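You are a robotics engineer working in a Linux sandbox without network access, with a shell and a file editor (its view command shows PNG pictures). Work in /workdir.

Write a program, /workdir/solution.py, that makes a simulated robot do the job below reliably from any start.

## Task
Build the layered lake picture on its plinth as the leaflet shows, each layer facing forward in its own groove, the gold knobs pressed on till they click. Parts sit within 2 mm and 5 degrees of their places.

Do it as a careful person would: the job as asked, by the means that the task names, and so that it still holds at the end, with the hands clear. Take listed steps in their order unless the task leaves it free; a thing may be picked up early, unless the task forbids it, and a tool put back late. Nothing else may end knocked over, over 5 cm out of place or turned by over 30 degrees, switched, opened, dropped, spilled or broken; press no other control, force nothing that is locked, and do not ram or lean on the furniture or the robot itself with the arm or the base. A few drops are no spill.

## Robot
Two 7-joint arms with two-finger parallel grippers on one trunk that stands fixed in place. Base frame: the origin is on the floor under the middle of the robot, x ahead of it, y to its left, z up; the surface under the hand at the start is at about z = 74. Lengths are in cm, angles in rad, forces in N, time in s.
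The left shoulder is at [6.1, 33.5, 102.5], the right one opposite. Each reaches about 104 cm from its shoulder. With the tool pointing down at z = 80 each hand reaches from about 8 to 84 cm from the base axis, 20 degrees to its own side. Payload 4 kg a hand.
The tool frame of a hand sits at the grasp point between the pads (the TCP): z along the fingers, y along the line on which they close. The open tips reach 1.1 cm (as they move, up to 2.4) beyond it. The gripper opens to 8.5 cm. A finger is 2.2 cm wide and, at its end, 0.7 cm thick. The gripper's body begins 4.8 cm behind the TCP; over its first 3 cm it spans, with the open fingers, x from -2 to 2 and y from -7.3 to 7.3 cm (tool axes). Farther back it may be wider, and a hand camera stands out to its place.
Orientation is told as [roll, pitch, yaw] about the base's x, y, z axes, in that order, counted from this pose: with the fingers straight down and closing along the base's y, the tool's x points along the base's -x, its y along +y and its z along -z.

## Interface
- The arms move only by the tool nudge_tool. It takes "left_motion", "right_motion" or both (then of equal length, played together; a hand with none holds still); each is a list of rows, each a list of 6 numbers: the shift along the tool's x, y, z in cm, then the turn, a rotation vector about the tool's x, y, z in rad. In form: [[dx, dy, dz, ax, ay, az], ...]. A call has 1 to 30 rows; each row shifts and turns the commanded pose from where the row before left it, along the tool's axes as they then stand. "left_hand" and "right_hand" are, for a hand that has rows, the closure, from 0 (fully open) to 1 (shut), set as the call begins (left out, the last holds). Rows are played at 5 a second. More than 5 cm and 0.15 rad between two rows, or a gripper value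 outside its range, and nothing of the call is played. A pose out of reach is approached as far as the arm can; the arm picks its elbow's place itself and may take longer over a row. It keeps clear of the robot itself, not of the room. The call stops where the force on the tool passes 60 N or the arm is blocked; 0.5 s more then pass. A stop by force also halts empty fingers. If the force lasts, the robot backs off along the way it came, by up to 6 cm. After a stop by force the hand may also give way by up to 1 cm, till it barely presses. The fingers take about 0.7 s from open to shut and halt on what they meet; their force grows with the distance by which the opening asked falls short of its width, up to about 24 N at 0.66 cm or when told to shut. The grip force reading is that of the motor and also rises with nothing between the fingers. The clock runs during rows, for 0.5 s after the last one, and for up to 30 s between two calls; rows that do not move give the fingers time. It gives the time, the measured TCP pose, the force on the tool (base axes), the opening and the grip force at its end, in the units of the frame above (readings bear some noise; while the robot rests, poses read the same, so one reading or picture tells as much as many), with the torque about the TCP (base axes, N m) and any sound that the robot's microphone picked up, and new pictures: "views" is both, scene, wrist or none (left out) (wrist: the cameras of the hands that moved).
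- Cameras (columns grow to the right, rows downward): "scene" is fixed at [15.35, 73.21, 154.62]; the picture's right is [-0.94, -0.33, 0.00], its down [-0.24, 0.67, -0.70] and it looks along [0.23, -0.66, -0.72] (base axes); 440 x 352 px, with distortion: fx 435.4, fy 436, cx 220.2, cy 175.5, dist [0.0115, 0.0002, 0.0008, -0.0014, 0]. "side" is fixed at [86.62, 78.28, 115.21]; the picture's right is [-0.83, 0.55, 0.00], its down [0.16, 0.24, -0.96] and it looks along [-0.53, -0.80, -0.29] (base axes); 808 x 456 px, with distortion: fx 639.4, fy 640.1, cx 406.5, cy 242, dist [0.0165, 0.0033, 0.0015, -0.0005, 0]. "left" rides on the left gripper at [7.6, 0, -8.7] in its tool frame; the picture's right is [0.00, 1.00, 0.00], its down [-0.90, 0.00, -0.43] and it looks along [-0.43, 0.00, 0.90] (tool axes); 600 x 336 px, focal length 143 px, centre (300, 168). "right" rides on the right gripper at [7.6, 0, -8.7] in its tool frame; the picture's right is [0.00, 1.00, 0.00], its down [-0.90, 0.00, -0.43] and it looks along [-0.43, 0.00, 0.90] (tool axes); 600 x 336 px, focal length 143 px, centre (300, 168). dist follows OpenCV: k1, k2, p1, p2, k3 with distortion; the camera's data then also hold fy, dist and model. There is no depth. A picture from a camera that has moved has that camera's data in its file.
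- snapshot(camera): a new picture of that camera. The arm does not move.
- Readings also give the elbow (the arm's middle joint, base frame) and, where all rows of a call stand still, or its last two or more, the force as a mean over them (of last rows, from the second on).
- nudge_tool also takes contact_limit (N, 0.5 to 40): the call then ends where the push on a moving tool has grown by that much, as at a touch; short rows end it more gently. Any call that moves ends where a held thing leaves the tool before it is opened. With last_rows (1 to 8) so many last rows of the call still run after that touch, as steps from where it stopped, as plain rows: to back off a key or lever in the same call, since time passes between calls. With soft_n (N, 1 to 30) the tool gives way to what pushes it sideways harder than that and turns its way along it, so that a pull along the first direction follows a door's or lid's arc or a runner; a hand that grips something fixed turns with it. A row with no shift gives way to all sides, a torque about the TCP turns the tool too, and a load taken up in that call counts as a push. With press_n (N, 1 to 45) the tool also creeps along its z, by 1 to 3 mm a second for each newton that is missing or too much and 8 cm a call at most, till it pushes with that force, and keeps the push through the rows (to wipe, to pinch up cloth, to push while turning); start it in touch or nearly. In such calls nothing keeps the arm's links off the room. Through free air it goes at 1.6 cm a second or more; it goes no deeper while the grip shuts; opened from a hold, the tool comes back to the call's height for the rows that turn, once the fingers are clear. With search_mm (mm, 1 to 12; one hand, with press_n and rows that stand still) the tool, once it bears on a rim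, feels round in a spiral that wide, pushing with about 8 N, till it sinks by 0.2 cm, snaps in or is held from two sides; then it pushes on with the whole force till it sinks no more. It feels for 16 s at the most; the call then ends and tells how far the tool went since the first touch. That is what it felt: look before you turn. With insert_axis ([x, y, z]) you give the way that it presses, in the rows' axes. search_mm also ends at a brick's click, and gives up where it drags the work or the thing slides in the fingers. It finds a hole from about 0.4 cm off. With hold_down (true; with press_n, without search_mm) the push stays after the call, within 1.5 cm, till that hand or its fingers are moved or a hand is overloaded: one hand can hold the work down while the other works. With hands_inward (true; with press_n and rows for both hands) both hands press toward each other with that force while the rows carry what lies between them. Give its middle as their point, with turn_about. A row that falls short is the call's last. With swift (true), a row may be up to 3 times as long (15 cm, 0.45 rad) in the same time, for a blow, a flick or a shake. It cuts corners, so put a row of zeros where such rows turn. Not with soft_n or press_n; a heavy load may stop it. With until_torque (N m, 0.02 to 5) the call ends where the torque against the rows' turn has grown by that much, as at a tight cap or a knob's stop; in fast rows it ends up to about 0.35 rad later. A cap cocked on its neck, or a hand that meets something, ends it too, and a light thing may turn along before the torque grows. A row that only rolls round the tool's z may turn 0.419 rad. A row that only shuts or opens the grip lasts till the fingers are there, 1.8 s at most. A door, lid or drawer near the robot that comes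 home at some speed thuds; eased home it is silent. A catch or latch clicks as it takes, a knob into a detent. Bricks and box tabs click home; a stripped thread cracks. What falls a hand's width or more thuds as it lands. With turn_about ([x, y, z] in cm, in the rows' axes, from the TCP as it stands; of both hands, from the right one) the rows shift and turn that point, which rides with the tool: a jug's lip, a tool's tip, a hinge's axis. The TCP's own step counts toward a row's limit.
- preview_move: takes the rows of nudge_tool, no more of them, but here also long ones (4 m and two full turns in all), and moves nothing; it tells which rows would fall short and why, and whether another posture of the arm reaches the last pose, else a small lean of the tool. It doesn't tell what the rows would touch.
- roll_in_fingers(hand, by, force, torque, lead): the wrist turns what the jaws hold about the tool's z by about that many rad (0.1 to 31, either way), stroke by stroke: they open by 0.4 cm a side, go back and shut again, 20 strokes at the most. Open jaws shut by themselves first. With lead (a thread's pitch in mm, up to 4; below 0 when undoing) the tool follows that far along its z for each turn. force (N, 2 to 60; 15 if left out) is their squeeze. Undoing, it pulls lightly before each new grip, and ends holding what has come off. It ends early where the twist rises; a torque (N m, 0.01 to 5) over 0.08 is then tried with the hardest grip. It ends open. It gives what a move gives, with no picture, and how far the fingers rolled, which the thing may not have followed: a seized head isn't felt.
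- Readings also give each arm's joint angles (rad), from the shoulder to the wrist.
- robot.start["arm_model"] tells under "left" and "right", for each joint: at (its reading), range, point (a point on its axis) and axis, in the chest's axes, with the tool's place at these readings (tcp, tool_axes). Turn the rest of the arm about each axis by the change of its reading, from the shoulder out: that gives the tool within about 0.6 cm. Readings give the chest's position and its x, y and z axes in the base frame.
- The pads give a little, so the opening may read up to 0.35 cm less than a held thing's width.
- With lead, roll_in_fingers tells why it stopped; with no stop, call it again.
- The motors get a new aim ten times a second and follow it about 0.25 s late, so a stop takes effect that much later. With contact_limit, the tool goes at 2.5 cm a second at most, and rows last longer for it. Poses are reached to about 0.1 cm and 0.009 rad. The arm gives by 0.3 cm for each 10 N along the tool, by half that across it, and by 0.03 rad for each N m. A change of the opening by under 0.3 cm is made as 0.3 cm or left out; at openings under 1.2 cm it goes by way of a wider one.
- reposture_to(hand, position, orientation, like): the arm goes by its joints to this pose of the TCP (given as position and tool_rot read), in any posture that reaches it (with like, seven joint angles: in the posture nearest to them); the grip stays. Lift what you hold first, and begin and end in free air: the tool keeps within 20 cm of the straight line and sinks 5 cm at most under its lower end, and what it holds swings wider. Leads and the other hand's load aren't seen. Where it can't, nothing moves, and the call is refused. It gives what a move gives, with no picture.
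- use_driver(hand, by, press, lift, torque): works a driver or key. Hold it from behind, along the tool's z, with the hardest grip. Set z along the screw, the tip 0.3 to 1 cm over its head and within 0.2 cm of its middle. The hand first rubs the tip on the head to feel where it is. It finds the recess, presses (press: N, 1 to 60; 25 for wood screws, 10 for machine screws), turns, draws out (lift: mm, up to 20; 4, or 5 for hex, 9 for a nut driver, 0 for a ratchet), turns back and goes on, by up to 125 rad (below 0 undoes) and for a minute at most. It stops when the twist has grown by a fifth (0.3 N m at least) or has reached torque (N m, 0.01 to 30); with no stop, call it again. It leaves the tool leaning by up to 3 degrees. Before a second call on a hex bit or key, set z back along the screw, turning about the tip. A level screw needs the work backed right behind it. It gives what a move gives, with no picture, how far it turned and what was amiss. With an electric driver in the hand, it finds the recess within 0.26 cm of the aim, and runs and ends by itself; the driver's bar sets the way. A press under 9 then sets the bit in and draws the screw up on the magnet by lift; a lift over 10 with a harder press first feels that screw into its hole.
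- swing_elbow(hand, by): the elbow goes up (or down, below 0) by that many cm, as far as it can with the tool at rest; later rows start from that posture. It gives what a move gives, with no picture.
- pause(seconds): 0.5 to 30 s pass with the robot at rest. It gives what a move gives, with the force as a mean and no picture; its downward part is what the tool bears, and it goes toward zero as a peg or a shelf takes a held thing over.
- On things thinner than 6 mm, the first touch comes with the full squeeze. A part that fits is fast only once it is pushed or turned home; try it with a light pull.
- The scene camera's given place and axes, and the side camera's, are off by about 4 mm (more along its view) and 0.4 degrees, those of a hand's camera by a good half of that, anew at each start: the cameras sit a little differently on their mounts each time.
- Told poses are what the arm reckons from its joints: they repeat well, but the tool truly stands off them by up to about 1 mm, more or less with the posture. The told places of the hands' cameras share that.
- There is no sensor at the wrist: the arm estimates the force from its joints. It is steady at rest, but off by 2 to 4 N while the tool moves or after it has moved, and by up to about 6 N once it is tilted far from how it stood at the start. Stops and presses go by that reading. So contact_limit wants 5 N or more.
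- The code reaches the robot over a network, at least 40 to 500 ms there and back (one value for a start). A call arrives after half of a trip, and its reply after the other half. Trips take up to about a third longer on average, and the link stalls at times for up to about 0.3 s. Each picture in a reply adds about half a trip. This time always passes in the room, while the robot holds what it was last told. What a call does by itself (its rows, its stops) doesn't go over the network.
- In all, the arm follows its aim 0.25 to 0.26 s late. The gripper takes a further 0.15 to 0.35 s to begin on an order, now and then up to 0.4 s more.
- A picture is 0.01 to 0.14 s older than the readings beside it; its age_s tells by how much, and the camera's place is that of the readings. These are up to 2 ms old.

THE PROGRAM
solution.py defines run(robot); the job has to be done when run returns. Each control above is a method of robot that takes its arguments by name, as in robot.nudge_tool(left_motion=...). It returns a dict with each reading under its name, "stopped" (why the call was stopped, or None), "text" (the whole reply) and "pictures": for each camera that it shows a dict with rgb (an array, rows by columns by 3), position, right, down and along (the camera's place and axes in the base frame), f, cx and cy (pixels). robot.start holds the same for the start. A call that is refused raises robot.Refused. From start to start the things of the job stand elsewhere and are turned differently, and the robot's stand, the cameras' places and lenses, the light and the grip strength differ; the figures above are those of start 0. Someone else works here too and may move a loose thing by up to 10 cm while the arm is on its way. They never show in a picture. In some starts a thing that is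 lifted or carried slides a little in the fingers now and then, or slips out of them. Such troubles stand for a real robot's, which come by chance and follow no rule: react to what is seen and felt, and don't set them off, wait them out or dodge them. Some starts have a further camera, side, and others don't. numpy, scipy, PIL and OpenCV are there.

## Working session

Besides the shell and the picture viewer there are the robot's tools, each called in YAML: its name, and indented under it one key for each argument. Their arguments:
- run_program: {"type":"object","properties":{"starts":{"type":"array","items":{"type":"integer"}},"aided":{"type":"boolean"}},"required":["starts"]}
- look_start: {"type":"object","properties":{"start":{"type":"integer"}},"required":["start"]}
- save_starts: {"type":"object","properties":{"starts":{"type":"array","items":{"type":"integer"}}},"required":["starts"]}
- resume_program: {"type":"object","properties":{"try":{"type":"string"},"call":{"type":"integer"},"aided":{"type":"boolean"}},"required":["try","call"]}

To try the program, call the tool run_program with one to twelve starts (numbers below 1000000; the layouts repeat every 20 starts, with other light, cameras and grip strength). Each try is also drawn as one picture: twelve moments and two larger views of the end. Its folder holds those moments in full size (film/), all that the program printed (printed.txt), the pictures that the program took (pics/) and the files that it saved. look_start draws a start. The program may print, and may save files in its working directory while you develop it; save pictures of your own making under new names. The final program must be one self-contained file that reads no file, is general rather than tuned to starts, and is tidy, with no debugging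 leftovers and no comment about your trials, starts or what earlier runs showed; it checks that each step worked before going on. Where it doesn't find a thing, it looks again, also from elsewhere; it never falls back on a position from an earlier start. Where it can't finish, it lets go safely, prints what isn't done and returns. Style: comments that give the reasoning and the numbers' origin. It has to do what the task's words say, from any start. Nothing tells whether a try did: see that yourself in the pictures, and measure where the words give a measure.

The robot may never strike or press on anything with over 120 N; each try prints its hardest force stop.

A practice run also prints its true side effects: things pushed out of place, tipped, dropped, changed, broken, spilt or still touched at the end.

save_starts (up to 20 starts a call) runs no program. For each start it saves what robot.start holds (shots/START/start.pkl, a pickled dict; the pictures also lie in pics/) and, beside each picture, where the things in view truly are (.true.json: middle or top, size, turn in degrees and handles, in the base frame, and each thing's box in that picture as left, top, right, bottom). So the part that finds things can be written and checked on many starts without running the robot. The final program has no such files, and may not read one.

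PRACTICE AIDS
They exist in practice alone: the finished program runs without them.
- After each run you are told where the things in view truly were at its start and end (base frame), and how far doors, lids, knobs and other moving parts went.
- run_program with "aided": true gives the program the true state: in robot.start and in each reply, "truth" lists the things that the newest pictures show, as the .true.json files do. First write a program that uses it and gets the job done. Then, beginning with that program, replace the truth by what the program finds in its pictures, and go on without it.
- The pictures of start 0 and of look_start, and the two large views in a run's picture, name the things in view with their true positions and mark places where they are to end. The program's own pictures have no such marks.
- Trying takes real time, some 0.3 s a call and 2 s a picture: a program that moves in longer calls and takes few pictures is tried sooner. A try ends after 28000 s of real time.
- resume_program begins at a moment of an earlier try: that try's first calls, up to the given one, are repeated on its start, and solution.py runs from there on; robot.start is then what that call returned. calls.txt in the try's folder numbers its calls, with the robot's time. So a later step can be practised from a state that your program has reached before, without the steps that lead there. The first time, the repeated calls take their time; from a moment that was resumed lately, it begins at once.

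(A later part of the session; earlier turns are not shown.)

```bash
cd /workdir; cat src/o_small.py
```

```text
    # ---- knobs and roses

    def obstacles(self):
        """What the gripper has to keep off once the frame is built; the frame comes first."""
        return [Box(self.plinth * Pose([0, SLOT[1], 0]), [-PLATE[0], -PANEL[1], 0], [PLATE[0], PANEL[1], PANEL[2] + PLATE[2]]),
                *self.furniture(), *(Box(self.plinth * seat, [-1, -1, 0], [1, 1, height]) for seat, height in self.crowns)]

    def close_looks(self, hand, point, taken):
        """Pictures of a point from three sides and from 15 cm up; from sides other than those already taken."""
        boxes, hull = self.obstacles(), np.r_[BODY, finger_points(6, 7)]
        options, extra = [], []
        for z in (15, 20, 24):
            for yaw in np.arange(12) * np.pi / 6:
                poses = [camera_over(point + about_z(yaw) @ [x, y, 0], point[2] + z, yaw) for x, y in ((2, -8), (-7, 0), (2, 8))]
                poses = [pose for pose in poses if clearance(pose(hull), boxes) > 1.2 and self.effort(hand, [pose]) < np.inf
                         and not any(box.hides(pose(MOUNT.p), point[None], 1.3)[0] for box in boxes[:1])]
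                ways = [pose for a, b in zip(poses, poses[1:]) for pose in hand.line(b, 2, a)]
                if len(poses) > 1 and all(clearance(pose(hull), boxes) > 0.8 for pose in ways):
                    options.append(poses)
                    extra.append(z + 6 * (3 - len(poses)) + sum(8 * np.cos(yaw - view.tool.yaw) ** 2 for view in taken[:1]))
            if sum(len(poses) == 3 for poses in options) > 4:
                break
        try:
            poses = self.easiest(hand, options, lambda poses: poses, np.array(extra))
        except Trouble:
            return []
        self.approach(hand, poses[0], 7.0)
        views = [hand.look()]
        for pose in poses[1:]:
            hand.move(pose)
            views.append(hand.look())
        return views

    def approach(self, hand, goal, opening=None):
        """Go to a pose: low, if the way there is free, else over the frame."""
        low = max(min(hand.aim.p[2], goal.p[2] + 4), goal.p[2], TABLE + 8)
        way, hull = hand.route(goal, low, hand.aim, hand.q), np.r_[BODY, finger_points(2, 7), [[0, 0, 5]]]
        boxes = self.obstacles()
        free = way and all(clearance(pose(hull), boxes) > 1.5 for pose in way[0] if pose.p[2] >= low - 0.01)
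        hand.travel(goal, low if free else hand.safe, opening)

    def inspect(self, hand, kind, point):
        """Look closely at a spot. Returns the pose of the part there and the ground round it, or None."""
        views = []
        for _ in range(3):
            views += self.close_looks(hand, point, views)
            outlines = [o for o in (Outline(view, point, kind, hand.table) for view in views) if 1.5 < o.area < 7]
            if len(outlines) < 2 or (kind is not PinkRose and (goldness(outlines) > 0) != (kind is Knob)):
                note("  not", kind.name, point, len(outlines), len(outlines) > 1 and goldness(outlines))
                return None
            pose, cost, lead = pose_small(outlines, kind, point)
            note("  small", kind.name, views[-1].index, pose([0, 0, 1 if kind is Knob else 1.3]), pose.R[:, 2], "cost %.2f lead %.2f" % (cost, lead))
            point = pose([0, 0, kind.middle])
            if cost > 2.2:                # not the same in all pictures: it may have been moved meanwhile
                views = []
            elif lead > 0.3 or len(views) > 3:
                # What rests on a level top has that top's height, which is known better than it is seen.
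                gap = LEVELS - lowest(pose, kind)
                gap = gap[np.abs(gap).argmin()]
                pose = pose.raised(gap * (-0.2 < gap < 0.45))
                return pose, Ground([outline.view for outline in outlines] + [self.overview], pose(kind.solid * [1.25, 1.25, 1]))
        return None

    def locate(self, hand, kind):
        """Find a loose part of this kind, from one high place after another."""
        middle = (self.plinth.p[:2] + self.board.p[:2]) / 2
        places = [middle + [-4, 0], middle + [8, 0], self.plinth.p[:2] + [-8, 14], self.plinth.p[:2] + [8, 12],
                  self.board.p[:2] + [-8, -14]]
        tried = []
        for place in [None] * (self.overview is not None) + places:
            if place is not None:
                self.overview = self.look_down(hand, place, TOP + 26, [0, np.pi])
            for point in small_spots(self.overview, kind, self.obstacles()[:1], middle):
                taken = tried + self.emptied * (place is None) + [(self.plinth * seat).p for seat, _ in self.crowns]
                if not 12 < point[0] < self.leaflet_x + 3 or any(np.linalg.norm((point - other)[:2]) < 2 for other in taken):
                    continue
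                found = self.inspect(hand, kind, point)
                if found:
                    self.emptied.append(point)
                    return found
                tried.append(point)
            if place is not None:
                self.emptied = []
        raise Awkward("no loose %s is to be seen" % kind.name)

    def lookout(self, hand, kind, tool):
        """Where the hand stops to look, on its way to this pose at a seat."""
        if kind is Knob:                # the camera right above the pin
            return (tool * Pose(-MOUNT.p * [1, 1, 0])).raised(3.5)
        # The rose out of the hole's way: before it, or beside it where the arm is too short for that.
        poses = [tool.shifted(self.plinth.R @ [x, y, PEG + 2.2]) for x, y in ((0, -3.5), (-3, 0), (3, 0))]
        return max(poses, key=lambda pose: min(hand.chain.ceiling(pose), CLEAR + 2))

    def plan_carry(self, hand, kind, part, ground, goals, doubt):
        """How to carry a round part to one of the goals: (pick, put, grip), or None.

        The tool leans against the part's axis; about that axis it is free to turn, at both ends.
        At most doubt points of the gripper may lie where the pictures leave open if there is room.
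        """
        boxes, best = self.obstacles(), (np.inf, None)
        fingers, wide = finger_points(kind.width, kind.width + 1.2), finger_points(kind.width, kind.width + 2) * [1.4, 1, 1]
        spins = [flat(0, 0, 0, yaw) for yaw in np.radians(np.arange(0, 360, 18))]
        seat = self.plinth.inv(goals[0].p)
        seat = abs(seat[0]) < PLINTH[0] and abs(seat[1]) < PLINTH[1]

        def ends(places, grip, seat):
            """The places, in all their turns, at which the arm can hold a grip like this: (cost, roll, place, room)."""
            found = []
            for place in (place * spin for place in places for spin in spins):
                tool = place * grip
                if tool.R[2, 2] > -np.cos(0.9) or abs(tool.R[2, 1]) > 0.35:
                    continue
                ceiling = min(map(hand.chain.ceiling, [tool, self.lookout(hand, kind, tool)] if seat else [tool]))
                rise = ceiling - max(tool.p[2], TOP * seat)
                # The most room that any of these grips leaves: a shallow one, at an edge of the pads.
                room = max(clearance(tool(BODY - [x, 0, 0.9]), boxes) for x in (-0.8, 0.8)) if rise > 5 else 0
                q = hand.chain.posture(tool.raised(2), margin=0.25) if room > 0.3 and self_clear(tool) else None
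                if q is not None and (seat or ground.occupied(tool(BODY)) <= doubt / 8):
                    cost = 4 * max(abs(q[6]) - 2.2, 0) + 30 * bool(q[2]) + 30 * (1 + tool.R[2, 2]) + 20 * abs(tool.R[2, 1])
                    crowd = 0 if seat else ground.occupied(tool(wide))
                    cost += 60 * sum(np.linalg.norm(miss.p - tool.p) < 2 and abs(miss.R[:, 1] @ tool.R[:, 1]) > 0.9
                                     and miss.R[:, 2] @ tool.R[:, 2] > 0.95 for miss in self.misses)
                    found.append((cost + 0.3 * max(10 - rise, 0) + 0.3 * crowd, q[6], place, room))
            return found

        def free(ends, grip, seat, budget):
            """Those of them that leave room for this very grip: (cost, roll, place)."""
            found = []
            for cost, roll, place, room in (end for end in ends if end[0] < budget):
                tool = place * grip
                room = room if room > 4.5 else clearance(tool(BODY), boxes)
                if (room > (0.4 if doubt else 0.7) and clearance(tool(fingers), boxes) > 0.12
                        and (seat or ground.occupied(tool(fingers)) <= doubt)):
                    found.append((cost + max(15 / room - 6, 0), roll, place))
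            return found

        tilts = np.radians([tilt_of(part), tilt_of(goals[0])])
        families = [(30 * (1 - np.cos(abs(lean) - tilts)).max(), round_grips(kind, lean))
                    for lean in np.radians(sorted(np.arange(-172.5, 181, 7.5), key=abs))
                    if np.abs(abs(lean) - tilts).max() < 0.9]
        if kind is Knob and np.abs(np.cos(tilts)).max() < 0.1:
            families += [(0, end_grips(yaw)) for yaw in (0, np.pi)]
        for least, grips in families:
            if not grips or least + 8 * grips[0][0] > best[0]:
                continue
            usual = Pose(np.mean([grip.p for _, grip in grips], 0), grips[0][1].R)
            picks = ends([part], usual, False)
            puts = ends(goals, usual, seat) if picks else []
            for flaw, grip in grips:
                finishes = free(puts, grip, seat, best[0] - 8 * flaw)
                starts = free(picks, grip, False, best[0] - 8 * flaw - min(end[0] for end in finishes)) if finishes else []
                pairs = [(a[0] + b[0] + 8 * flaw + 0.7 * abs(a[1] - b[1]) + 0.5 * abs(a[1] - hand.q[6] - hand.q[2]), (a[2], b[2], grip))
                         for a, b in product(starts, finishes)]
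                best = min([best] + pairs, key=lambda option: option[0])
        return best[1]

    def take_small(self, hand, kind, part, grip):
        self.approach(hand, (part * grip).raised(3.5), kind.width + 1.2)
        shift = seen_shift(hand, hand.look(), kind, part)
        note("  before grip", shift)
        if shift is None or np.linalg.norm(shift) > 0.6:
            raise Trouble("the %s isn't where it was" % kind.name)
        self.misses.append(part * grip)
        held = self.take(hand, part, grip, kind.width, frail=kind is not Knob)
        self.misses.pop()
        hand.safe = CLEAR + 2
        hand.move((hand.aim.raised(2), 0.7))
        return held

    def free_spot(self, hand, heir, point, shunned):
        """A place near the point with bare, level ground all round, that the hand reaches and that suits the heir."""
        colours = self.overview.colours
        bare = np.where(footprint(self.board, BOARD[0] + 1, BOARD[1] + 1),
                        *(plan(self.overview, ground, TABLE + 0.4) > 0.5 for ground in (colours.plain, colours.table)))
        on = footprint(self.board, BOARD[0] - 3, BOARD[1] - 3)
        off = ~footprint(self.board, BOARD[0] + 3, BOARD[1] + 3) & ~footprint(self.rack_board, BOARD[0] + 3, BOARD[1] + 3)
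        room = ndimage.distance_transform_edt(ndimage.binary_closing(bare)) * CELL * (on | off)

        def distance(other):
            return np.linalg.norm(GRID - other[:2], axis=-1)

        for other in shunned:
            room[near(other, 6)] = 0
        cost = (0.2 * distance(point) + np.abs(distance(heir.chain.points[1]) - 40) + 8 * np.maximum(6 - room, 0)
                + 3 * np.maximum(distance(hand.chain.points[1]) - 64, 0)
                + 2 * np.maximum(np.abs(distance(self.plinth.p) - 28) - 6, 0) + 2 * np.maximum(34 - GRID[..., 0], 0)
                + 2 * np.maximum(GRID[..., 0] + 12 - self.leaflet_x, 0) + 10 * ~on + 1000 * (room < 2.5))
        at = np.unravel_index(cost.argmin(), cost.shape)
        if room[at] < 2.5:
            raise Trouble("there is no free place on the table")
        return np.r_[GRID[at], TABLE + BOARD[2] * on[at]]

    @staticmethod
    def resting(kind, spot, tilt, heading):
        pose = along(tilted(tilt, heading))
        return pose.shifted(spot - [*pose([0, 0, kind.middle])[:2], lowest(pose, kind) - 0.05])

    def put_down(self, hand, kind, goal):
        """Set a held knob or rose down, the tool at this pose, and draw back."""
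        hand.travel(goal.raised(2.2), hand.safe)
        hand.touch(goal.p[2])
        hand.let_go(kind.width + 0.9, 4)

    def plan_step(self, hand, kind, part, ground, goal, shunned):
        """The next carry, (pick, put, grip), and the hand that is to go on from there; None if it ends at the goal."""
        def carry(hand, part, goals):
            return self.plan_carry(hand, kind, part, ground, goals, doubt) if goals else None

        def lying(part):                # only a standing knob can be held deep enough in the pads for its pin
            return kind is Knob and tilt_of(part) > 20

        def onward(hand, part):
            return carry(hand, part, [self.resting(kind, spots[hand], 0, 0) if lying(part) else goal])

        here, other = part([0, 0, kind.middle]), self.other(hand)
        shunned.append(here)
        spots = {heir: self.free_spot(hand, heir, here, shunned) for heir in (hand, other)}
        for doubt in (0, 8, 32):
            way = onward(hand, part)
            if way:
                return way, hand if lying(part) else None
            if all(np.linalg.norm(here - point) > 2 for point in self.passed_on) and onward(other, part):
                self.passed_on.append(here)
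                raise Awkward("the %s is easier for the other hand" % kind.name)
            for heir, spot in spots.items():
                for tilt in kind.rests:
                    rests = {heading: self.resting(kind, spot, tilt, heading) for heading in range(0, 360 if tilt else 1, 45)}
                    way = carry(hand, part, list(rests.values())) and carry(hand, part, [
                        rest for heading, rest in rests.items() if onward(heir, self.resting(kind, spot, min(tilt, 90), heading))])
                    if way:
                        return way, heir
        raise Awkward("the %s can't be gripped as it lies" % kind.name)

    def fetch_small(self, hand, kind, goal):
        """Pick up a part in a grip that will do at the goal; one that lies awkwardly is first turned over."""
        found, shunned = self.locate(hand, kind), []
        for _ in range(4):
            (pick, put, grip), heir = self.plan_step(hand, kind, *found, goal, shunned)
            note("  way", heir and heir.side, put.p, "lean %.0f pick %.0f put %.0f" % (180 - tilt_of(grip), 180 - tilt_of(pick * grip), 180 - tilt_of(put * grip)), grip.R[2, 0] < 0, grip.inv([0, 0, np.mean(kind.flank)]))
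            held = self.take_small(hand, kind, pick, grip)
            if heir is None:
                return held, put
            self.put_down(hand, kind, put * held.inv)
            self.emptied = [point for point in self.emptied if np.linalg.norm(point - put.p) > 4]
            if heir is not hand:
                raise Awkward("the %s is easier for the other hand" % kind.name)
            found = self.inspect(hand, kind, put([0, 0, kind.middle]))
            if found is None:
                raise Trouble("the %s has rolled away" % kind.name)
        raise Awkward("the %s can't be gripped as it lies" % kind.name)

    def place_knob(self, hand, seat):
        """Put a knob loosely over its pin. Returns the tool's pose there and the middle of the knob's top."""
        top = Pose([0, SLOT[1], PANEL[2] + PLATE[2]])
        held, put = self.fetch_small(hand, Knob, self.plinth * seat)
        grip = (self.plinth * seat).inv * put * held.inv
        # The frame has some play on the plinth, so the pin is found from the plate, seen from right above it.
        view = self.hover(hand, lambda plinth: [self.lookout(hand, Knob, plinth * seat * grip)], held, [-1, -1, 0], [1, 1, 3.5])
        plate, fit = refine([view], self.plinth * top, fitted_plate_edges, [0.15, 0.15, 0.03, 0, 0, 0.01], (3, 1.5))
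        note("  plate", view.index, fit.x[:3], np.degrees(fit.x[5]), fit.error[:2], fit.count, fit.sought)
        home = plate * top.inv * seat * grip
        depth = PIN - PLATE[2]
        # A touch off the pin's middle tells how far the knob has slid in the pads.
        aside = home.shifted(0.35 * home.R[:, 1])
        hand.move(aside.raised(3.5), aside.raised(depth + 2))
        rim = hand.touch(home.p[2] + depth - 0.25)
        note("  rim %.2f" % (rim - home.p[2] - depth))
        # The hole has under 1 mm of play and the arm scatters by half that, so the nearest places get two goes.
        if not hand.feed(home, rim, max(rim - depth, home.p[2]) + 0.2, pattern(0.11, 0.25) + pattern(0.1, 0.42)):
            raise Trouble("the knob doesn't go on its pin")
        middle = np.r_[(hand.pose * held).p[:2], (self.plinth * seat).p[2] + Knob.height]
        hand.let_go(Knob.width + 0.8, 3.5)
        return home, middle

    def set_knob(self, hand, sign):
        seat = Pose([sign * SLOT[0], SLOT[1], PANEL[2] + PLATE[2]])
        tool, middle = self.place_knob(hand, seat)
        # The pads would slide along the knob before it clicks, so their tips press it home.
        for _ in range(2):
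            high = hand.feel(tool, middle, 0.7)
            note("  top %.2f" % high)
            if high < -0.35:
                raise Trouble("the knob isn't on its pin")
            clicked = any(hand.press(force) for force in (16, 22, 30))
            note("  pressed", clicked, hand.pose.p - tool.p)
            hand.rise(4)
            if clicked:
                self.crowns.append((seat, Knob.height))
                return
        raise GiveUp("the knob doesn't click")

    def set_rose(self, hand, kind, sign):
        seat = Pose([sign * ROSE_HOLE[0], ROSE_HOLE[1], -PEG])
        # The pads reach past the flower for a surer hold; the rose drops the last 0.55 cm by itself.
        held, put = self.fetch_small(hand, kind, (self.plinth * seat).raised(0.55))
        grip = (self.plinth * seat).inv * put.raised(-0.55) * held.inv
        view = self.hover(hand, lambda plinth: [self.lookout(hand, kind, plinth * seat * grip)],
                          held, [-1.2, -1.2, -1], [1.2, 1.2, kind.height])
        plinth, fit = refine([view], self.plinth, plinth_edges, [0.15, 0.15, 0.03, 0, 0, 0.01], (3, 1.5), self.boxes)
        note("  front", view.index, fit.x[:3], np.degrees(fit.x[5]), fit.error[:2], fit.count, fit.sought)
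        home = plinth * seat * grip
        # A touch beside the hole tells how far the rose has slid in the pads.
        aside = home.shifted(-sign * plinth.R[:, 0])
        hand.move(aside.raised(PEG + 2.2))
        rim = hand.touch(home.p[2] + PEG - 0.25)
        note("  rim %.2f" % (rim - home.p[2] - PEG))
        end = max(rim - PEG, home.p[2] + 0.55) + 0.05
        if not hand.feed(home, rim, end, [np.zeros(3)]):
            hand.press(9, 2, search_mm=4)
            note("  search", hand.pose.p - home.p, "%.2f %.2f" % (rim - hand.pose.p[2], rim - end))
            if hand.pose.p[2] > rim - 0.6 * (rim - end) and not hand.feed(home, rim, end, pattern(0.11, 0.4)):
                raise Trouble("the %s doesn't go into its hole" % kind.name)
        hand.let_go(kind.width + 0.6, 3)
        high = hand.feel(home, (plinth * seat)([0, -0.4, kind.height]), 0.7)        # off the middle, for room at the frame
        note("  rose top %.2f" % high)
        if high > 0.15:
            hand.press(8)
            note("  pressed", hand.pose.p - home.p)
        hand.rise(4)
        if high < -0.35:
            raise Trouble("the %s isn't in its hole" % kind.name)
        self.crowns.append((seat, kind.height))

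    # ---- the whole job

    def recover(self, hand):
        """After a failed step: put back what the hand holds, and take the hand up."""
        if hand.origin and hand.width > 0.15:
            place, opening = hand.origin
            try:
                self.park(self.other(hand))
                hand.travel(place.raised(5), hand.safe)
            except Trouble:
                place = place.at_height(TABLE + 2.5)        # then wherever it is, but set down, not dropped
            hand.touch(place.p[2])
            hand.let_go(opening, 4)
        hand.origin, hand.safe, self.overview = None, CLEAR, None
        # Where the other arm or a joint's stop is in the way, the hand rises nearer to its own side.
        inward = unit((hand.chain.points[1] + [36, 0, 0] - hand.aim.p) * [1, 1, 0])
        for shift in (0, 5, 10):
            with suppress(Awkward):
                pose = hand.aim.shifted(shift * inward)
                return hand.move(pose.at_height(max(pose.p[2], min(CLEAR, hand.chain.ceiling(pose)))))

    def attempt(self, step, hand, *arguments):
        """Do a step; where it fails, start it afresh. A knob or rose may then go to the other hand."""
        self.last, self.astray, self.active = None, False, hand
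        for tries in range(9):
            try:
                note("==", step.__name__, [getattr(a, "name", a) for a in arguments], hand.side, hand.robot.n, "t%.0f" % hand.robot.t)
                if not self.astray:
                    self.use(hand)
                return step(hand, *arguments)
            except FAILURES as why:
                reason = why
                note("!!", step.__name__, why, hand.robot.n, traceback.format_exc()[-400:] * (not isinstance(why, Trouble)))
                print("!!", step.__name__, why)
                # A big part that has fallen, or has failed twice from its place in the kit, is sought anew.
                if self.last and isinstance(why, Lost):
                    self.last = self.active.pose * self.active.held
                self.astray = bool(self.last and (self.astray or tries or isinstance(why, Lost)))
                with suppress(*FAILURES):
                    self.active.look()
                    self.recover(self.active)
                if step in (self.set_knob, self.set_rose) and isinstance(why, Awkward):
                    hand = self.other(hand)
        raise GiveUp(reason)

    def build(self):
        right, left = self.right, self.left
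        steps = [("the look at the kit", self.survey, right),
                 ("the first side", self.set_side, right),
                 ("the second side", self.set_side, right),
                 *(("the " + layer.name, self.set_layer, left, layer) for layer in LAYERS),
                 ("the top plate", self.set_plate, right),
                 ("the left knob", self.set_knob, right, -1),
                 ("the right knob", self.set_knob, right, 1),
                 ("the green rose", self.set_rose, right, GreenRose, 1),
                 ("the pink rose", self.set_rose, right, PinkRose, -1)]
        for number, (_, *step) in enumerate(steps):
            try:
                self.attempt(*step)
            except GiveUp as why:
                print("Stopped: %s. Not done: %s." % (why, ", ".join(name for name, *_ in steps[number:])))
                break
        else:
            print("The lake picture is built.")
        for hand in (self.left, self.right):
            with suppress(*FAILURES):
                self.park(hand)
```

```bash
cd /workdir; cat src/f_small.py
```

```text
# ---------------------------------------------------------------- knobs and roses

def rings(profile, n=24):
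    """Points on circles about the z axis, one circle for each (radius, height)."""
    angle = np.arange(n) * 2 * np.pi / n
    return np.concatenate([np.c_[r * np.cos(angle), r * np.sin(angle), np.full(n, z)] for r, z in profile])


def along(axis, p=(0, 0, 0)):
    """A frame with this z axis and a level y axis."""
    heading, tilt = np.arctan2(axis[1], axis[0]), np.arccos(np.clip(axis[2], -1, 1))
    return Pose(p, about_z(heading) @ turn([0, tilt, 0]))


PEG = 1.3                                                 # the length of a rose's peg
LEVELS = TABLE + np.array([0, BOARD[2], PLINTH[2]])       # what a small part may rest on


class Knob:
    """A round part's frame lies at the end that goes first onto its seat; z runs to its top."""
    name, hues = "gold knob", (-95, -58)
    width, height = 1.9, 2.0            # between the pads; from end to end
    middle = 1.0                        # height of the coloured body's middle
    body = rings([(0.95, 0), (0.95, 1.7), (0.86, 1.91), (0.65, 2.0)])
    blur = np.full(len(body), 0.04)     # how far the outline may stray from these points
    peg, solid = None, body
    flank = (0.0, 1.8)                  # from where to where the pads can bear on it
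    rests = (0, 90)                     # the ways in which it can safely be put down, the best first
    tilts = (0, 90, 180)                # the ways in which it can rest on a level top


class PinkRose:
    name, hues = "pink rose", (0, 50)
    width, height, middle = 2.2, 2.6, 1.9
    body = rings([(0.88, 1.3), (1.15, 2.3), (0.6, 2.6)])
    blur = np.repeat([0.04, 0.15, 0.15], 24)        # the disc under the petals is truly round
    peg = rings([(0.29, 0), (0.29, 1.3)], 8)
    solid = np.r_[peg, rings([(0.88, 1.3), (1.1, 1.5), (1.1, 2.6)])]
    flank = (1.5, 2.6)
    rests = (62, 90, 114)                           # from 114 degrees it rolls over on its side
    tilts = (0, 62, 90, 180)


class GreenRose(PinkRose):
    name, hues = "green rose", (-100, -62)


class Outline:
    """The blob of a small part's colour round a point in a picture, enlarged for finer edges."""
    ZOOM = 3
    WAYS = rings([(1, 0)])[:, :2]

    def __init__(self, view, point, kind, table):
        self.view = view
        self.scale = self.ZOOM * view.f / view.camera.inv(point)[2]        # enlarged pixels per cm
        half = int(3.6 * self.scale)
        self.corner = view.pixels(point) - half / self.ZOOM
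        steps = np.arange(2 * half + 1) / self.ZOOM
        self.colours = Colours(view.sample(self.corner + np.stack(np.meshgrid(steps, steps), -1)), table)
        self.wood = self.colours.dyed(-62, -20, 0.16)
        dyed = ndimage.binary_opening(self.colours.dyed(*kind.hues, 0.24), iterations=2)
        blobs, _ = ndimage.label(ndimage.binary_closing(dyed, iterations=2))
        rows, columns = np.indices(blobs.shape)
        shares = np.bincount(blobs[np.hypot(rows - half, columns - half) < 1.6 * self.scale])
        shares[0] = 0
        self.mask = ndimage.binary_fill_holes(blobs == shares.argmax()) & (shares.max() > 0)
        self.area = self.mask.sum() / self.scale ** 2
        if self.mask.any():
            self.reach = (np.argwhere(self.mask)[:, ::-1] @ self.WAYS.T).max(0) + 0.5

    def pixels(self, points):
        return (self.view.pixels(points) - self.corner) * self.ZOOM

    def drawn(self, points):
        hull = cv2.convexHull(np.round(self.pixels(points) * 16).astype(np.int32))
        return cv2.fillConvexPoly(np.zeros(self.mask.shape, np.uint8), hull, 1, shift=4) > 0

    def equations(self, pose, kind):
        """For each way out of the blob: how a shift moves the model's outline, and how far it has to go."""
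        world = pose(kind.body)
        reach = self.pixels(world) @ self.WAYS.T
        outermost = reach.argmax(0)
        middle = pose([0, 0, kind.middle])
        slopes = (self.pixels(middle + 0.01 * np.eye(3)) - self.pixels(middle)) / 0.01
        return np.c_[self.WAYS @ slopes.T, self.reach - reach.max(0)] / (kind.blur[outermost, None] * self.scale)

    def mismatch(self, pose, kind):
        """The area (square cm) on which picture and model disagree, less what speaks for the model."""
        body = self.drawn(pose(kind.body))
        wrong = (body ^ self.mask).sum() / self.scale ** 2
        facing = unit(pose.p - self.view.camera.p) @ pose.R[:, 2]       # 1 if the lower end faces the camera
        if kind.peg is None:
            # A knob's hole is far darker than the face round it.
            hole, face = (np.median(self.view.sample(self.pixels(pose(rings([(r, 0)], 8))), self.colours.light))
                          for r in (0.12, 0.68))
            return wrong - 4 * max(facing - 0.1, 0) * (min(face - hole, 1.0) - 0.3)
        # A peg is a thin strip of wood; wood that goes on beside it is something else.
        free = ~body | (facing > 0)
        peg = self.drawn(pose(kind.peg)) & free
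        beside = self.drawn(pose(kind.peg * [2.6, 2.6, 1])) & free & ~peg
        score = (peg & ~self.wood).sum() - (peg & self.wood).sum() + (beside & self.wood).sum()
        return wrong + 2 * score / self.scale ** 2


def fit_small(outlines, kind, middle, axis):
    """The pose with this axis that fits the outlines best."""
    pose = along(axis, middle - kind.middle * axis)
    for _ in range(3):
        rows = np.concatenate([outline.equations(pose, kind) for outline in outlines])
        weight = 1 / np.sqrt(1 + (rows[:, 3:] / 2) ** 2)
        pose = pose.shifted(np.linalg.lstsq(rows[:, :3] * weight, rows[:, 3] * weight[:, 0], rcond=0.02)[0])
    return pose


def lowest(pose, kind):
    return pose(kind.solid)[:, 2].min()


def pose_small(outlines, kind, middle):
    """Try the ways in which the part can rest. Returns the best pose, its cost and its lead over any unlike one."""
    def trial(tilt, heading):
        pose = fit_small(outlines, kind, middle, tilted(tilt, heading))
        afloat = max(np.abs(LEVELS - lowest(pose, kind)).min() - 0.3, 0)
        return np.mean([outline.mismatch(pose, kind) for outline in outlines]) + 2 * afloat, tilt, heading, pose

    trials = [trial(tilt, heading) for tilt in kind.tilts for heading in range(0, 360 if 0 < tilt < 180 else 1, 15)]
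    _, tilt, heading, _ = min(trials, key=lambda t: t[0])
    cost, _, _, pose = min((trial(tilt, heading + more) for more in range(-9, 10, 3)), key=lambda t: t[0])
    rival = min(t[0] for t in trials if t[3].R[:, 2] @ pose.R[:, 2] < 0.5)
    return pose, cost, rival - cost


def goldness(outlines):
    """Above 0 for a knob, below for the green rose: their hues are close, but the knob is redder."""
    colours = np.concatenate([o.colours.tint[ndimage.binary_erosion(o.mask, iterations=5)] for o in outlines])
    bright = colours[colours[:, 2] >= np.median(colours[:, 2])]
    return np.median(bright[:, 0] + 0.2 * bright[:, 1]) - 0.11


def small_spots(view, kind, boxes, middle):
    """Where blobs of about this part's colour and size lie on the table, the likeliest first."""
    colours = view.colours
    blobs, _ = ndimage.label(ndimage.binary_opening(colours.dyed(*kind.hues, 0.25), np.ones((2, 2))))
    spots = []
    for number, window in enumerate(ndimage.find_objects(blobs), 1):
        pixels = np.argwhere(blobs[window] == number) + [window[0].start, window[1].start]
        pixel = pixels.mean(0)[::-1]
        if view.rays(pixel)[2] > -0.2:
            continue
        point = view.on_level(pixel, TABLE + 1.7)
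        area = len(pixels) * (view.camera.inv(point)[2] / view.f) ** 2
        if 1.2 < area < 12 and len(pixels) > 0.35 * blobs[window].size and view.shows(point[None], boxes, 0)[0]:
            red, blue, _ = np.median(colours.tint[tuple(pixels.T)], 0)
            gold = red + 0.2 * blue > 0.11
            other = kind is not PinkRose and gold != (kind is Knob)
            spots.append((np.linalg.norm(point[:2] - middle) + 25 * other, point))
    return [point for cost, point in sorted(spots, key=lambda spot: spot[0]) if cost < 75]


# ---------------------------------------------------------------- room for the gripper

def filled(low, high, spacing):
    """Points through a box and through its mirror image across the tool's y."""
    steps = [np.linspace(a, b, int(np.ceil((b - a) / spacing)) + 1) for a, b in zip(low, high)]
    points = np.stack(np.meshgrid(*steps), -1).reshape(-1, 3)
    return np.r_[points, points * [1, -1, 1]]


def finger_points(width, opening):
    """The pads and the links behind them, all the way from this opening to a part's width."""
    near, far, tip = width / 2 + 0.1, opening / 2, finger_reach(width)
    return np.r_[filled([-1.1, near, tip - 2], [1.1, far + 0.66, tip], 0.7),
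                 filled([-0.7, far + 1.35, tip - 2], [0.7, far + 1.35, tip - 0.65], 0.7)]


# Linkage, body, the camera on its arm, the box opposite, the shelf behind them and the wrist,
# from the description and from pictures of the hand.
BODY = np.r_[filled([-1.9, 0, -4.8], [1.9, 4.5, -1.3], 1.5), filled([-2, 0, -9], [2, 7.3, -4.8], 2),
             filled([6.2, 0, -11.8], [9.6, 1.5, -8.4], 2), filled([5, 0, -11.5], [5, 1, -10.5], 2),
             filled([-5.7, 0, -12], [-3.5, 1.7, -8.3], 2), filled([4, 0, -16.5], [7.5, 4.6, -14.2], 2.5),
             rings([(4.0, z) for z in (-10.2, -12, -14, -16)] + [(7, z) for z in range(-19, -38, -3)], 12)]


def hand_boxes(tool, width):
    """The same as boxes, and the fingers, for a hand that holds something this wide."""
    return [Box(tool, [-1.1, -width / 2 - 1.4, -1.3], [1.1, width / 2 + 1.4, finger_reach(width)]),
            Box(tool, [-2, -4.5, -4.8], [2, 4.5, -1.3]), Box(tool, [-2, -7.3, -8.5], [2, 7.3, -4.8]),
            Box(tool, [-5.6, -4.5, -17], [9.7, 4.5, -8.5]), Box(tool, [-7, -7, -38], [7, 7, -17])]


def clearance(points, boxes):
    return min(points[:, 2].min() - TABLE, *(box.distance(points).min() for box in boxes))


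class Ground:
    """What the pictures show of the other loose things round a part, which lies within these points."""

    def __init__(self, views, points):
        self.maps = []
        for view in views:
            # 1 for bare ground, -1 for a thing, 0 for the part itself and for deep shade.
            colours = view.colours
            marks = np.float32(colours.strength < 0.15) * (colours.light > -1.6) - (colours.strength > 0.2)
            own = cv2.convexHull(np.round(view.pixels(points)).astype(np.int32))
            self.maps.append((view, cv2.fillConvexPoly(marks, own, 0)))

    def occupied(self, points):
        """How many points may lie in a thing: no picture shows bare ground behind them, and some show a thing."""
        points = points[points[:, 2] < TABLE + 3.5]
        bare, thing = np.zeros((2, len(points)), bool)
        for view, marks in self.maps if len(points) else []:
            pixels = view.pixels(points)
            seen = view.sample(pixels[:, None], marks)[:, 0] * view.inside(pixels)
            bare |= seen > 0.5
            thing |= seen < -0.5
        return (thing & ~bare).sum()


def round_grips(kind, lean):
    """Tool poses in a round part's frame at this lean, each with its flaw: the less it holds, the more."""
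    tip, grips = finger_reach(kind.width), []
    flank = np.linspace([0, 0, kind.flank[0]], [0, 0, kind.flank[1]], 20)
    for across in (0, 0.4, -0.4, 0.8, -0.8):
        for depth in np.arange(-0.3, 1.7, 0.15):
            grip = hand_down(flank.mean(0), 0, lean) * Pose([across, 0, depth - tip])
            local = grip.inv(flank)
            held = np.ptp(kind.flank) * ((np.abs(local[:, 0]) < 1.1) & (local[:, 2] < tip)).mean()
            if held > 0.55:
                grips.append((2 * (np.ptp(kind.flank) - held) - depth + abs(across), grip))
    return sorted(grips, key=lambda grip: grip[0])


def end_grips(yaw):
    """A lying knob can also be taken by its two ends, though only to be laid down elsewhere."""
    middle = Pose([0, 0, Knob.middle], turn([0, np.pi / 2, 0]) @ about_z(yaw + np.pi / 2))
    return sorted(((1.5 - depth + abs(across), middle * Pose([across, 0, depth - finger_reach(Knob.height)]))
                   for depth in (0.7, 0.3) for across in (0, 0.4, -0.4, 0.8, -0.8)), key=lambda grip: grip[0])


def self_clear(tool):
    """Whether the wrist, 31 cm behind the TCP, stays well off the robot's trunk."""
    return tool([0, 0, -31])[0] > 17


def tilted(tilt, heading):
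    """The direction that is tilted from the vertical by so many degrees, toward a heading."""
    return about_z(np.radians(heading)) @ turn([0, np.radians(tilt), 0]) @ UP


def tilt_of(pose):
    return np.degrees(np.arccos(np.clip(pose.R[2, 2], -1, 1)))


def seen_shift(hand, view, kind, pose):
    """How far a small part is seen from this pose, across the line of sight; None if it isn't seen."""
    middle = pose([0, 0, kind.middle])
    outline = Outline(view, middle, kind, hand.table)
    return fit_small([outline], kind, middle, pose.R[:, 2]).p - pose.p if outline.area > 1 else None


def pattern(spacing, radius):
    """Level shifts on a honeycomb, the nearest first."""
    steps = np.arange(-8, 9)
    points = [spacing * np.array([i + j / 2, j * np.sqrt(3) / 2, 0]) for i in steps for j in steps]
    return sorted((p for p in points if np.linalg.norm(p) < radius), key=lambda p: np.hypot(p[0], 1.3 * p[1]))
```

```bash
cd /workdir; cat src/a_head.py src/b_arm.py
```

```text
from contextlib import suppress
from itertools import product

import cv2
import numpy as np
from scipy import ndimage
from scipy.optimize import linear_sum_assignment
from scipy.spatial.transform import Rotation

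UP = np.array([0.0, 0.0, 1.0])
HAND_DOWN = np.diag([-1.0, 1.0, -1.0])      # tool axes at roll = pitch = yaw = 0


class Trouble(Exception):
    """A step did not work, and may be tried afresh."""


class Lost(Trouble):
    """The carried part is no longer in the fingers."""


class Awkward(Trouble):
    """This hand can't get at something; the other one may."""


class GiveUp(Exception):
    """A step did not work, and another try would not help."""


FAILURES = (Trouble, ValueError, IndexError, cv2.error)     # the others arise where a picture shows nothing to fit


def unit(v):
    v = np.asarray(v, float)
    return v / np.linalg.norm(v)


def turn(vector):
    return cv2.Rodrigues(np.asarray(vector, float))[0]


def turn_of(matrix):
    return Rotation.from_matrix(matrix).as_rotvec()


def about_z(angle):
    return turn([0.0, 0.0, angle])


def wrap(angle):
    return (angle + np.pi) % (2 * np.pi) - np.pi


class Pose:
    """A rigid frame: R holds its axes as columns, p is its origin (cm)."""

    def __init__(self, p=(0, 0, 0), R=None):
        self.p = np.array(p, float)
        self.R = np.eye(3) if R is None else np.array(R, float)

    def __mul__(self, other):
        return Pose(self.p + self.R @ other.p, self.R @ other.R)

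    def __call__(self, points):
        return np.asarray(points, float) @ self.R.T + self.p

    @property
    def inv(self):
        return Pose(-self.R.T @ self.p, self.R.T)

    @property
    def yaw(self):
        return np.arctan2(self.R[1, 0], self.R[0, 0])

    def shifted(self, by):
        return Pose(self.p + by, self.R)

    def raised(self, by):
        return Pose(self.p + by * UP, self.R)

    def at_height(self, z):
        return Pose([self.p[0], self.p[1], z], self.R)

    def moved(self, step):
        """Shifted and turned along its own axes by a 6-vector."""
        return self * Pose(step[:3], turn(step[3:]))


def flat(x, y, z, yaw):
    return Pose([x, y, z], about_z(yaw))


def hand_down(p, yaw, lean=0.0):
    """Fingers down. The camera lies toward yaw + 180 degrees; a lean lowers it."""
    return Pose(p, about_z(yaw) @ HAND_DOWN @ turn([0, -lean, 0]))


# ---------------------------------------------------------------- arms

class Chain:
    """Kinematics of one arm, from the model given with the start."""

    def __init__(self, start, side):
        model = start["arm_model"][side]
        chest = Pose(start["chest position"], np.array(start["chest axes"]).T)
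        self.q0 = np.array(model["at"])
        self.limits = np.array(model["range"])
        self.points = chest(model["point"])
        self.axes = np.array([unit(chest.R @ a) for a in model["axis"]])
        axes = Rotation.from_matrix(np.array(model["tool_axes"]).T).as_matrix()
        self.tool = chest * Pose(model["tcp"], axes)
        self.wrist = np.linalg.norm(self.tool.p - self.points[5])
        # Shoulder to wrist, with the elbow still bent by half a radian.
        self.span = 0.968 * np.linalg.norm(np.diff(self.points[1::2], axis=0), axis=1).sum()
        self.wall = -np.inf           # the y of a wall on the robot's right

    def ceiling(self, pose):
        """The greatest height at which the arm can hold the tool over this place."""
        wrist = pose.p - self.wrist * pose.R[:, 2] - self.points[1]
        rise = self.span ** 2 - wrist[0] ** 2 - wrist[1] ** 2
        return pose.p[2] - wrist[2] + np.sqrt(rise) if rise > 0 else -np.inf

    def forward(self, q):
        R, t, points, axes = np.eye(3), np.zeros(3), [], []
        for point, axis, angle in zip(self.points, self.axes, q - self.q0):
            points.append(R @ point + t)
            axes.append(R @ axis)
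            step = turn(axis * angle)
            t = t + R @ (point - step @ point)
            R = R @ step
        return Pose(t, R) * self.tool, np.array(points), np.array(axes)

    def error(self, pose, q):
        """The way from the tool to the pose, and the Jacobian; 30 cm count as one radian."""
        now, points, axes = self.forward(q)
        error = np.r_[(pose.p - now.p) / 30, cv2.Rodrigues(pose.R @ now.R.T)[0].ravel()]
        return error, np.vstack([np.cross(axes, now.p - points).T / 30, axes.T])

    def solve(self, pose, q):
        """Newton steps from q; the third joint (the elbow's swing) stays as it is."""
        q = np.array(q, float)
        for _ in range(30):
            error, J = self.error(pose, q)
            if np.linalg.norm(error) < 5e-4:
                return q
            J[:, 2] = 0
            step = np.linalg.solve(J.T @ J + 1e-4 * np.eye(7), J.T @ error)
            q += step * min(1.0, 0.6 / np.abs(step).max())
        return None

    def follow(self, poses, q):
        """The joints after these poses, moving as little as they can, as rows move them.

        None if a joint comes near its stop or the arm nearly stretches or straightens its wrist.
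        """
        q = np.array(q, float)
        least = min(0.12, self.room(q) - 0.01)
        for pose in poses:
            for _ in range(2):
                error, J = self.error(pose, q)
                q += J.T @ np.linalg.solve(J @ J.T + 1e-4 * np.eye(6), error)
            if np.linalg.norm(error) > 0.03 or self.room(q) < least or q[3] < 0.3:
                return None
        return q if self.off_wall(q) else None

    def off_wall(self, q):
        """Whether the elbow, some 5 cm thick, keeps clear of the wall."""
        return self.forward(q)[1][3, 1] > self.wall + 8

    def room(self, q):
        """Least distance of a joint from its stop (rad). The elbow needs far less: the pose fixes its bend."""
        return np.minimum(q - self.limits[:, 0], (self.limits[:, 1] - q) * [1, 1, 1, 6, 1, 1, 1]).min()

    def posture(self, pose, swings=(0.0, 0.3, -0.3, 0.6, -0.6), margin=0.15):
        """An elbow-up posture that reaches the pose with room at all stops, or None."""
        wrist = pose.p - self.wrist * pose.R[:, 2] - self.points[0]
        heading = np.arctan2(wrist[1], wrist[0])
        roll = (heading - pose.yaw) * self.axes[0][2]
        for swing in swings:
            q = self.solve(pose, [heading * self.axes[0][2], 0.6, swing, 1.5, 0, 1.1, -roll])
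            if q is not None and self.room(wrap(q)) > margin and q[5] > 0.15 and abs(q[4]) < 2.0 and self.off_wall(q):
                return wrap(q)
        return None


class Hand:
    """One arm with its gripper and camera."""

    def __init__(self, robot, side):
        self.robot, self.side = robot, side
        self.chain = Chain(robot.start, side)
        self.closure = 0.0
        self.fix = Pose()             # the camera's true frame within the told one
        self.safe = CLEAR             # the height at which hand and load pass over everything
        self.origin = None            # where it gripped what it holds, and with what opening it came
        self.held = Pose()            # the last thing that it gripped, in the tool's frame
        self.table = None             # the table's tint in this camera
        self.bias = np.zeros(3)       # the tool's place by the camera's reading, less that by its own
        self.read(robot.start)
        self.aim = self.pose          # the commanded pose, from which rows count
        self.sure = True              # False where a touch has left the aim only roughly known

    def read(self, reply):
        side = self.side
        self.reply = reply
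        R = Rotation.from_euler("xyz", reply[side + "_tool_rot"]).as_matrix() @ HAND_DOWN
        self.pose = Pose(reply[side + "_position"] + self.bias, R)
        self.q = np.array(reply[side + "_joint angles"])
        self.force = np.array(reply[side + "_force"])
        self.width = reply[side + "_gripper_width"]

    def call(self, control, **arguments):
        try:
            self.read(getattr(self.robot, control)(**arguments))
        except self.robot.Refused as why:
            raise Awkward("the %s arm refused a move: %s" % (self.side, why))

    def play(self, poses, opening=None, **options):
        """Send the poses as rows. Returns why the call stopped, or None."""
        if opening is not None:
            self.closure = float(np.clip(1 - opening / 8.5, 0, 1))
        for first in range(0, len(poses), 30):
            rows, last = [], self.aim
            for pose in poses[first:first + 30]:
                step = last.inv * pose
                rows.append([float(v) for v in np.r_[step.p, turn_of(step.R)]])
                last = pose
            arguments = {self.side + "_motion": rows, **options}
            if opening is not None and first == 0:
                arguments[self.side + "_hand"] = self.closure
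            self.call("nudge_tool", **arguments)
            self.aim = last
            if self.reply["stopped"] or "press_n" in options or "soft_n" in options:
                self.aim, self.sure = self.pose, False
            if self.reply["stopped"]:
                return self.reply["stopped"]
        return None

    def line(self, goal, step=4.0, start=None):
        """Poses on the straight way to the goal, at most step cm and 0.147 rad apart."""
        start = start or self.aim
        swing = turn_of(start.R.T @ goal.R)
        n = int(max(1, np.ceil(np.linalg.norm(goal.p - start.p) / step - 1e-6),
                    np.ceil(np.linalg.norm(swing) / 0.147)))
        return [Pose(start.p + (goal.p - start.p) * k / n, start.R @ turn(swing * k / n))
                for k in range(1, n + 1)]

    def check(self, stopped):
        if stopped and "left the tool" in stopped:
            self.call("pause", seconds=0.5)
            if self.width < 8.5 * (1 - self.closure) + 0.12:       # a part that has only shifted keeps the fingers apart
                self.origin = None
                raise Lost("the part slipped out of the %s hand" % self.side)
        if stopped:
            raise Trouble("the %s hand %s" % (self.side, stopped))

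    def arrive(self, stopped):
        """Check a move through free air, and keep the aim in step with the readings."""
        self.check(stopped)
        for _ in range(2):
            off = self.aim.inv * self.pose
            off = np.r_[off.p, turn_of(off.R)]
            short = self.sure and (np.linalg.norm(off[:3]) > 0.4 or np.linalg.norm(off[3:]) > 0.02)
            if not short:
                self.aim = self.aim.moved(off * (0.4 if self.sure else 1.0))
                self.sure = True
                return
            self.check(self.play([self.aim] * 3))         # it may only be lagging
        self.aim, self.sure = self.pose, False
        raise Awkward("the %s hand fell short of its aim" % self.side)

    def advance(self, goal, step, force):
        """Straight to the goal, or till something bears. Returns whether it did."""
        stopped = self.play(self.line(goal, step), contact_limit=force)
        if stopped and "as much as was asked" not in stopped:
            self.check(stopped)
        return bool(stopped)

    def lower(self, z, step=0.4, force=6):
        return self.advance(self.aim.at_height(z), step, force)

    def touch(self, z):
        """Lower a held part so slowly that it won't be pushed along in the pads. Returns the height reached."""
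        self.lower(z, 0.1, 5)
        return self.pose.p[2]

    def feed(self, aim, rim, end, shifts):
        """Lower a part past a rim, down to the end (both heights of the TCP). Returns whether it went in.

        Where it lands on the rim it is lifted, and tried again at the next shift.
        """
        ahead = about_z(aim.yaw)
        for shift in shifts:
            self.move(self.aim.at_height(rim + 0.35), aim.shifted(ahead @ shift).at_height(rim + 0.35))
            # 0.35 cm too deep means about 4 N, whatever the force reading does.
            self.lower(rim - 0.35, 0.15, 5)
            if self.pose.p[2] < rim - 0.15 and self.touch(end) < rim - 0.6 * (rim - end):
                note("  fed", shift, self.pose.p - aim.p, "%.2f %.2f" % (rim - self.pose.p[2], rim - end))
                return True
            note("  miss", shift, self.pose.p - aim.p, "%.2f" % (rim - self.pose.p[2]))
        return False

    def press(self, force, rows=5, **options):
        """Push straight down with this force, however the tool leans. Returns whether something clicked."""
        down = (self.aim.R.T @ -UP).tolist()
        stopped = self.play([self.aim] * rows, press_n=force, insert_axis=down, **options)
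        if stopped and "left the tool" in stopped:
            self.check(stopped)
        return any(sound in str(self.reply.get("heard")) for sound in ("snap", "click"))

    def move(self, *legs, opening=None, **options):
        """Straight moves that end in free air; a leg is a pose or (pose, cm per row)."""
        poses = []
        for leg in legs:
            goal, step = leg if isinstance(leg, tuple) else (leg, 4.0)
            poses += self.line(goal, step, poses[-1] if poses else None)
        self.arrive(self.play(poses, opening, **options))

    def route(self, goal, height, start, q):
        """Rows up to the height, across and down, and the joints after them; None if there are none.

        The tool turns about the vertical the short way, or the long way if a joint forbids that.
        Far out, the way sinks under the height as far as the arm's length demands.
        """
        def lowered(pose):
            return pose.at_height(min(pose.p[2], max(self.chain.ceiling(pose), min(start.p[2], goal.p[2]))))

        first, over = (pose.at_height(max(height, pose.p[2])) for pose in (start, goal))
        up = self.line(lowered(first), start=start) if lowered(first).p[2] > start.p[2] else []
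        down = self.line(goal, start=lowered(over)) if lowered(over).p[2] > goal.p[2] else []
        whole = over.R @ first.R.T
        short = np.arctan2(whole[1, 0] - whole[0, 1], whole[0, 0] + whole[1, 1])
        tilt = turn_of((about_z(short) @ first.R).T @ over.R)
        way = max(np.linalg.norm(over.p - first.p), np.linalg.norm(lowered(over).p - lowered(first).p))
        for spin in (short, short - np.copysign(2 * np.pi, short)):
            n = int(max(1, np.ceil(way / 4.0), np.ceil((abs(spin) + np.linalg.norm(tilt)) / 0.145)))
            rows = list(up)
            for k in np.arange(1, n + 1) / n:
                pose = Pose(first.p + (over.p - first.p) * k, about_z(spin * k) @ first.R @ turn(tilt * k))
                rows += self.line(lowered(pose), 4.9, rows[-1] if rows else start)
            rows += down or self.line(goal, start=rows[-1])[int(np.allclose(goal.p, rows[-1].p)):]
            end = self.chain.follow(rows, q)
            if end is not None:
                return rows, end
        return None

    def travel(self, goal, height=0.0, opening=None):
        """Go to the goal by way of the height; by the joints where rows can't do it."""
        if abs(self.q[2]) > 1.0:              # rows let the elbow drift sideways over time
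            self.call("swing_elbow", hand=self.side, by=30)
        way = self.route(goal, height, self.aim, self.q)
        if way:
            self.arrive(self.play(way[0], opening))
            return

        def high(pose):                       # going by the joints, the tool may sink by some cm on the way
            return pose.at_height(max(pose.p[2], min(height + 4, self.chain.ceiling(pose))))

        # The change of posture ends over the goal, or nearer to the place where the arm has most freedom.
        inward = (self.chain.points[1] * [1, 0.7, 0] + [36, 0, 0] - goal.p) * [1, 1, 0]
        for share in (0, 0.3, 0.6, 1):
            via = high(goal.shifted(share * inward))
            q = self.chain.posture(via)
            if q is not None and (share == 0 or self.route(goal, height, via, q)):
                self.move(high(self.aim), opening=opening)
                with suppress(Awkward):
                    self.reposture(via, q)
                    return self.arrive(self.play(self.route(goal, height, via, q)[0] if share else self.line(goal)))
        raise Awkward("out of the %s hand's reach" % self.side)

    def reposture(self, goal, q):
        angles = Rotation.from_matrix(goal.R @ HAND_DOWN).as_euler("xyz")
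        self.call("reposture_to", hand=self.side, position=(goal.p - self.bias).tolist(),
                  orientation=angles.tolist(), like=q.tolist())
        self.aim = self.pose if self.reply["stopped"] else goal
        self.arrive(self.reply["stopped"])

    def grip(self, opening):
        """Drive the fingers to this opening (cm) and wait for them."""
        self.play([self.aim], opening)
        return self.width

    def pinch(self, width):
        """Close on a frail thing in the least steps there are (0.3 cm, about 12 N) till it is held."""
        def bears(opening):
            self.play([self.aim] * 3, opening)
            return self.reply[self.side + "_gripper_force"] > 11

        for opening in np.arange(width + 0.24, width - 1.1, -0.31):
            if bears(opening) and bears(None):          # the motor's force also rises while the fingers move
                break
        return self.width

    def rise(self, by):
        """Go up by that much, or as far as the arm reaches."""
        with suppress(Awkward):
            self.move(self.aim.raised(by))

    def let_go(self, opening, rise):
        self.grip(opening)
        self.origin, self.safe = None, CLEAR
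        self.rise(rise)

    def feel(self, pose, point, depth, height=1.5):
        """Lower the shut fingertips, turned as in the pose, on a point. Returns how far over it they stop."""
        # Of fingers that lean by 15 degrees only the lower edge touches.
        tip = [np.interp(pose.R[2, 0], [-0.26, -0.1, 0.1, 0.26], [1, 0, 0, -1]), 0, finger_reach(0)]
        over = pose.shifted(point - pose(tip))
        self.move(over.raised(height), opening=0)
        self.grip(0)
        return self.touch(over.p[2] - depth) - over.p[2]

    def look(self):
        """A picture. Its camera pose is the finest reading there is, so it also trims the others."""
        view = View(self.robot.snapshot(camera=self.side)["pictures"][self.side], self.fix, self.width)
        if self.table is None:
            self.table = table_tint(view)
        view.colours = Colours(view.rgb, self.table)
        trim = 0.3 * (view.tool.p - self.pose.p)
        self.bias = self.bias + trim
        self.aim, self.pose = self.aim.shifted(trim), self.pose.shifted(trim)
        return view
```

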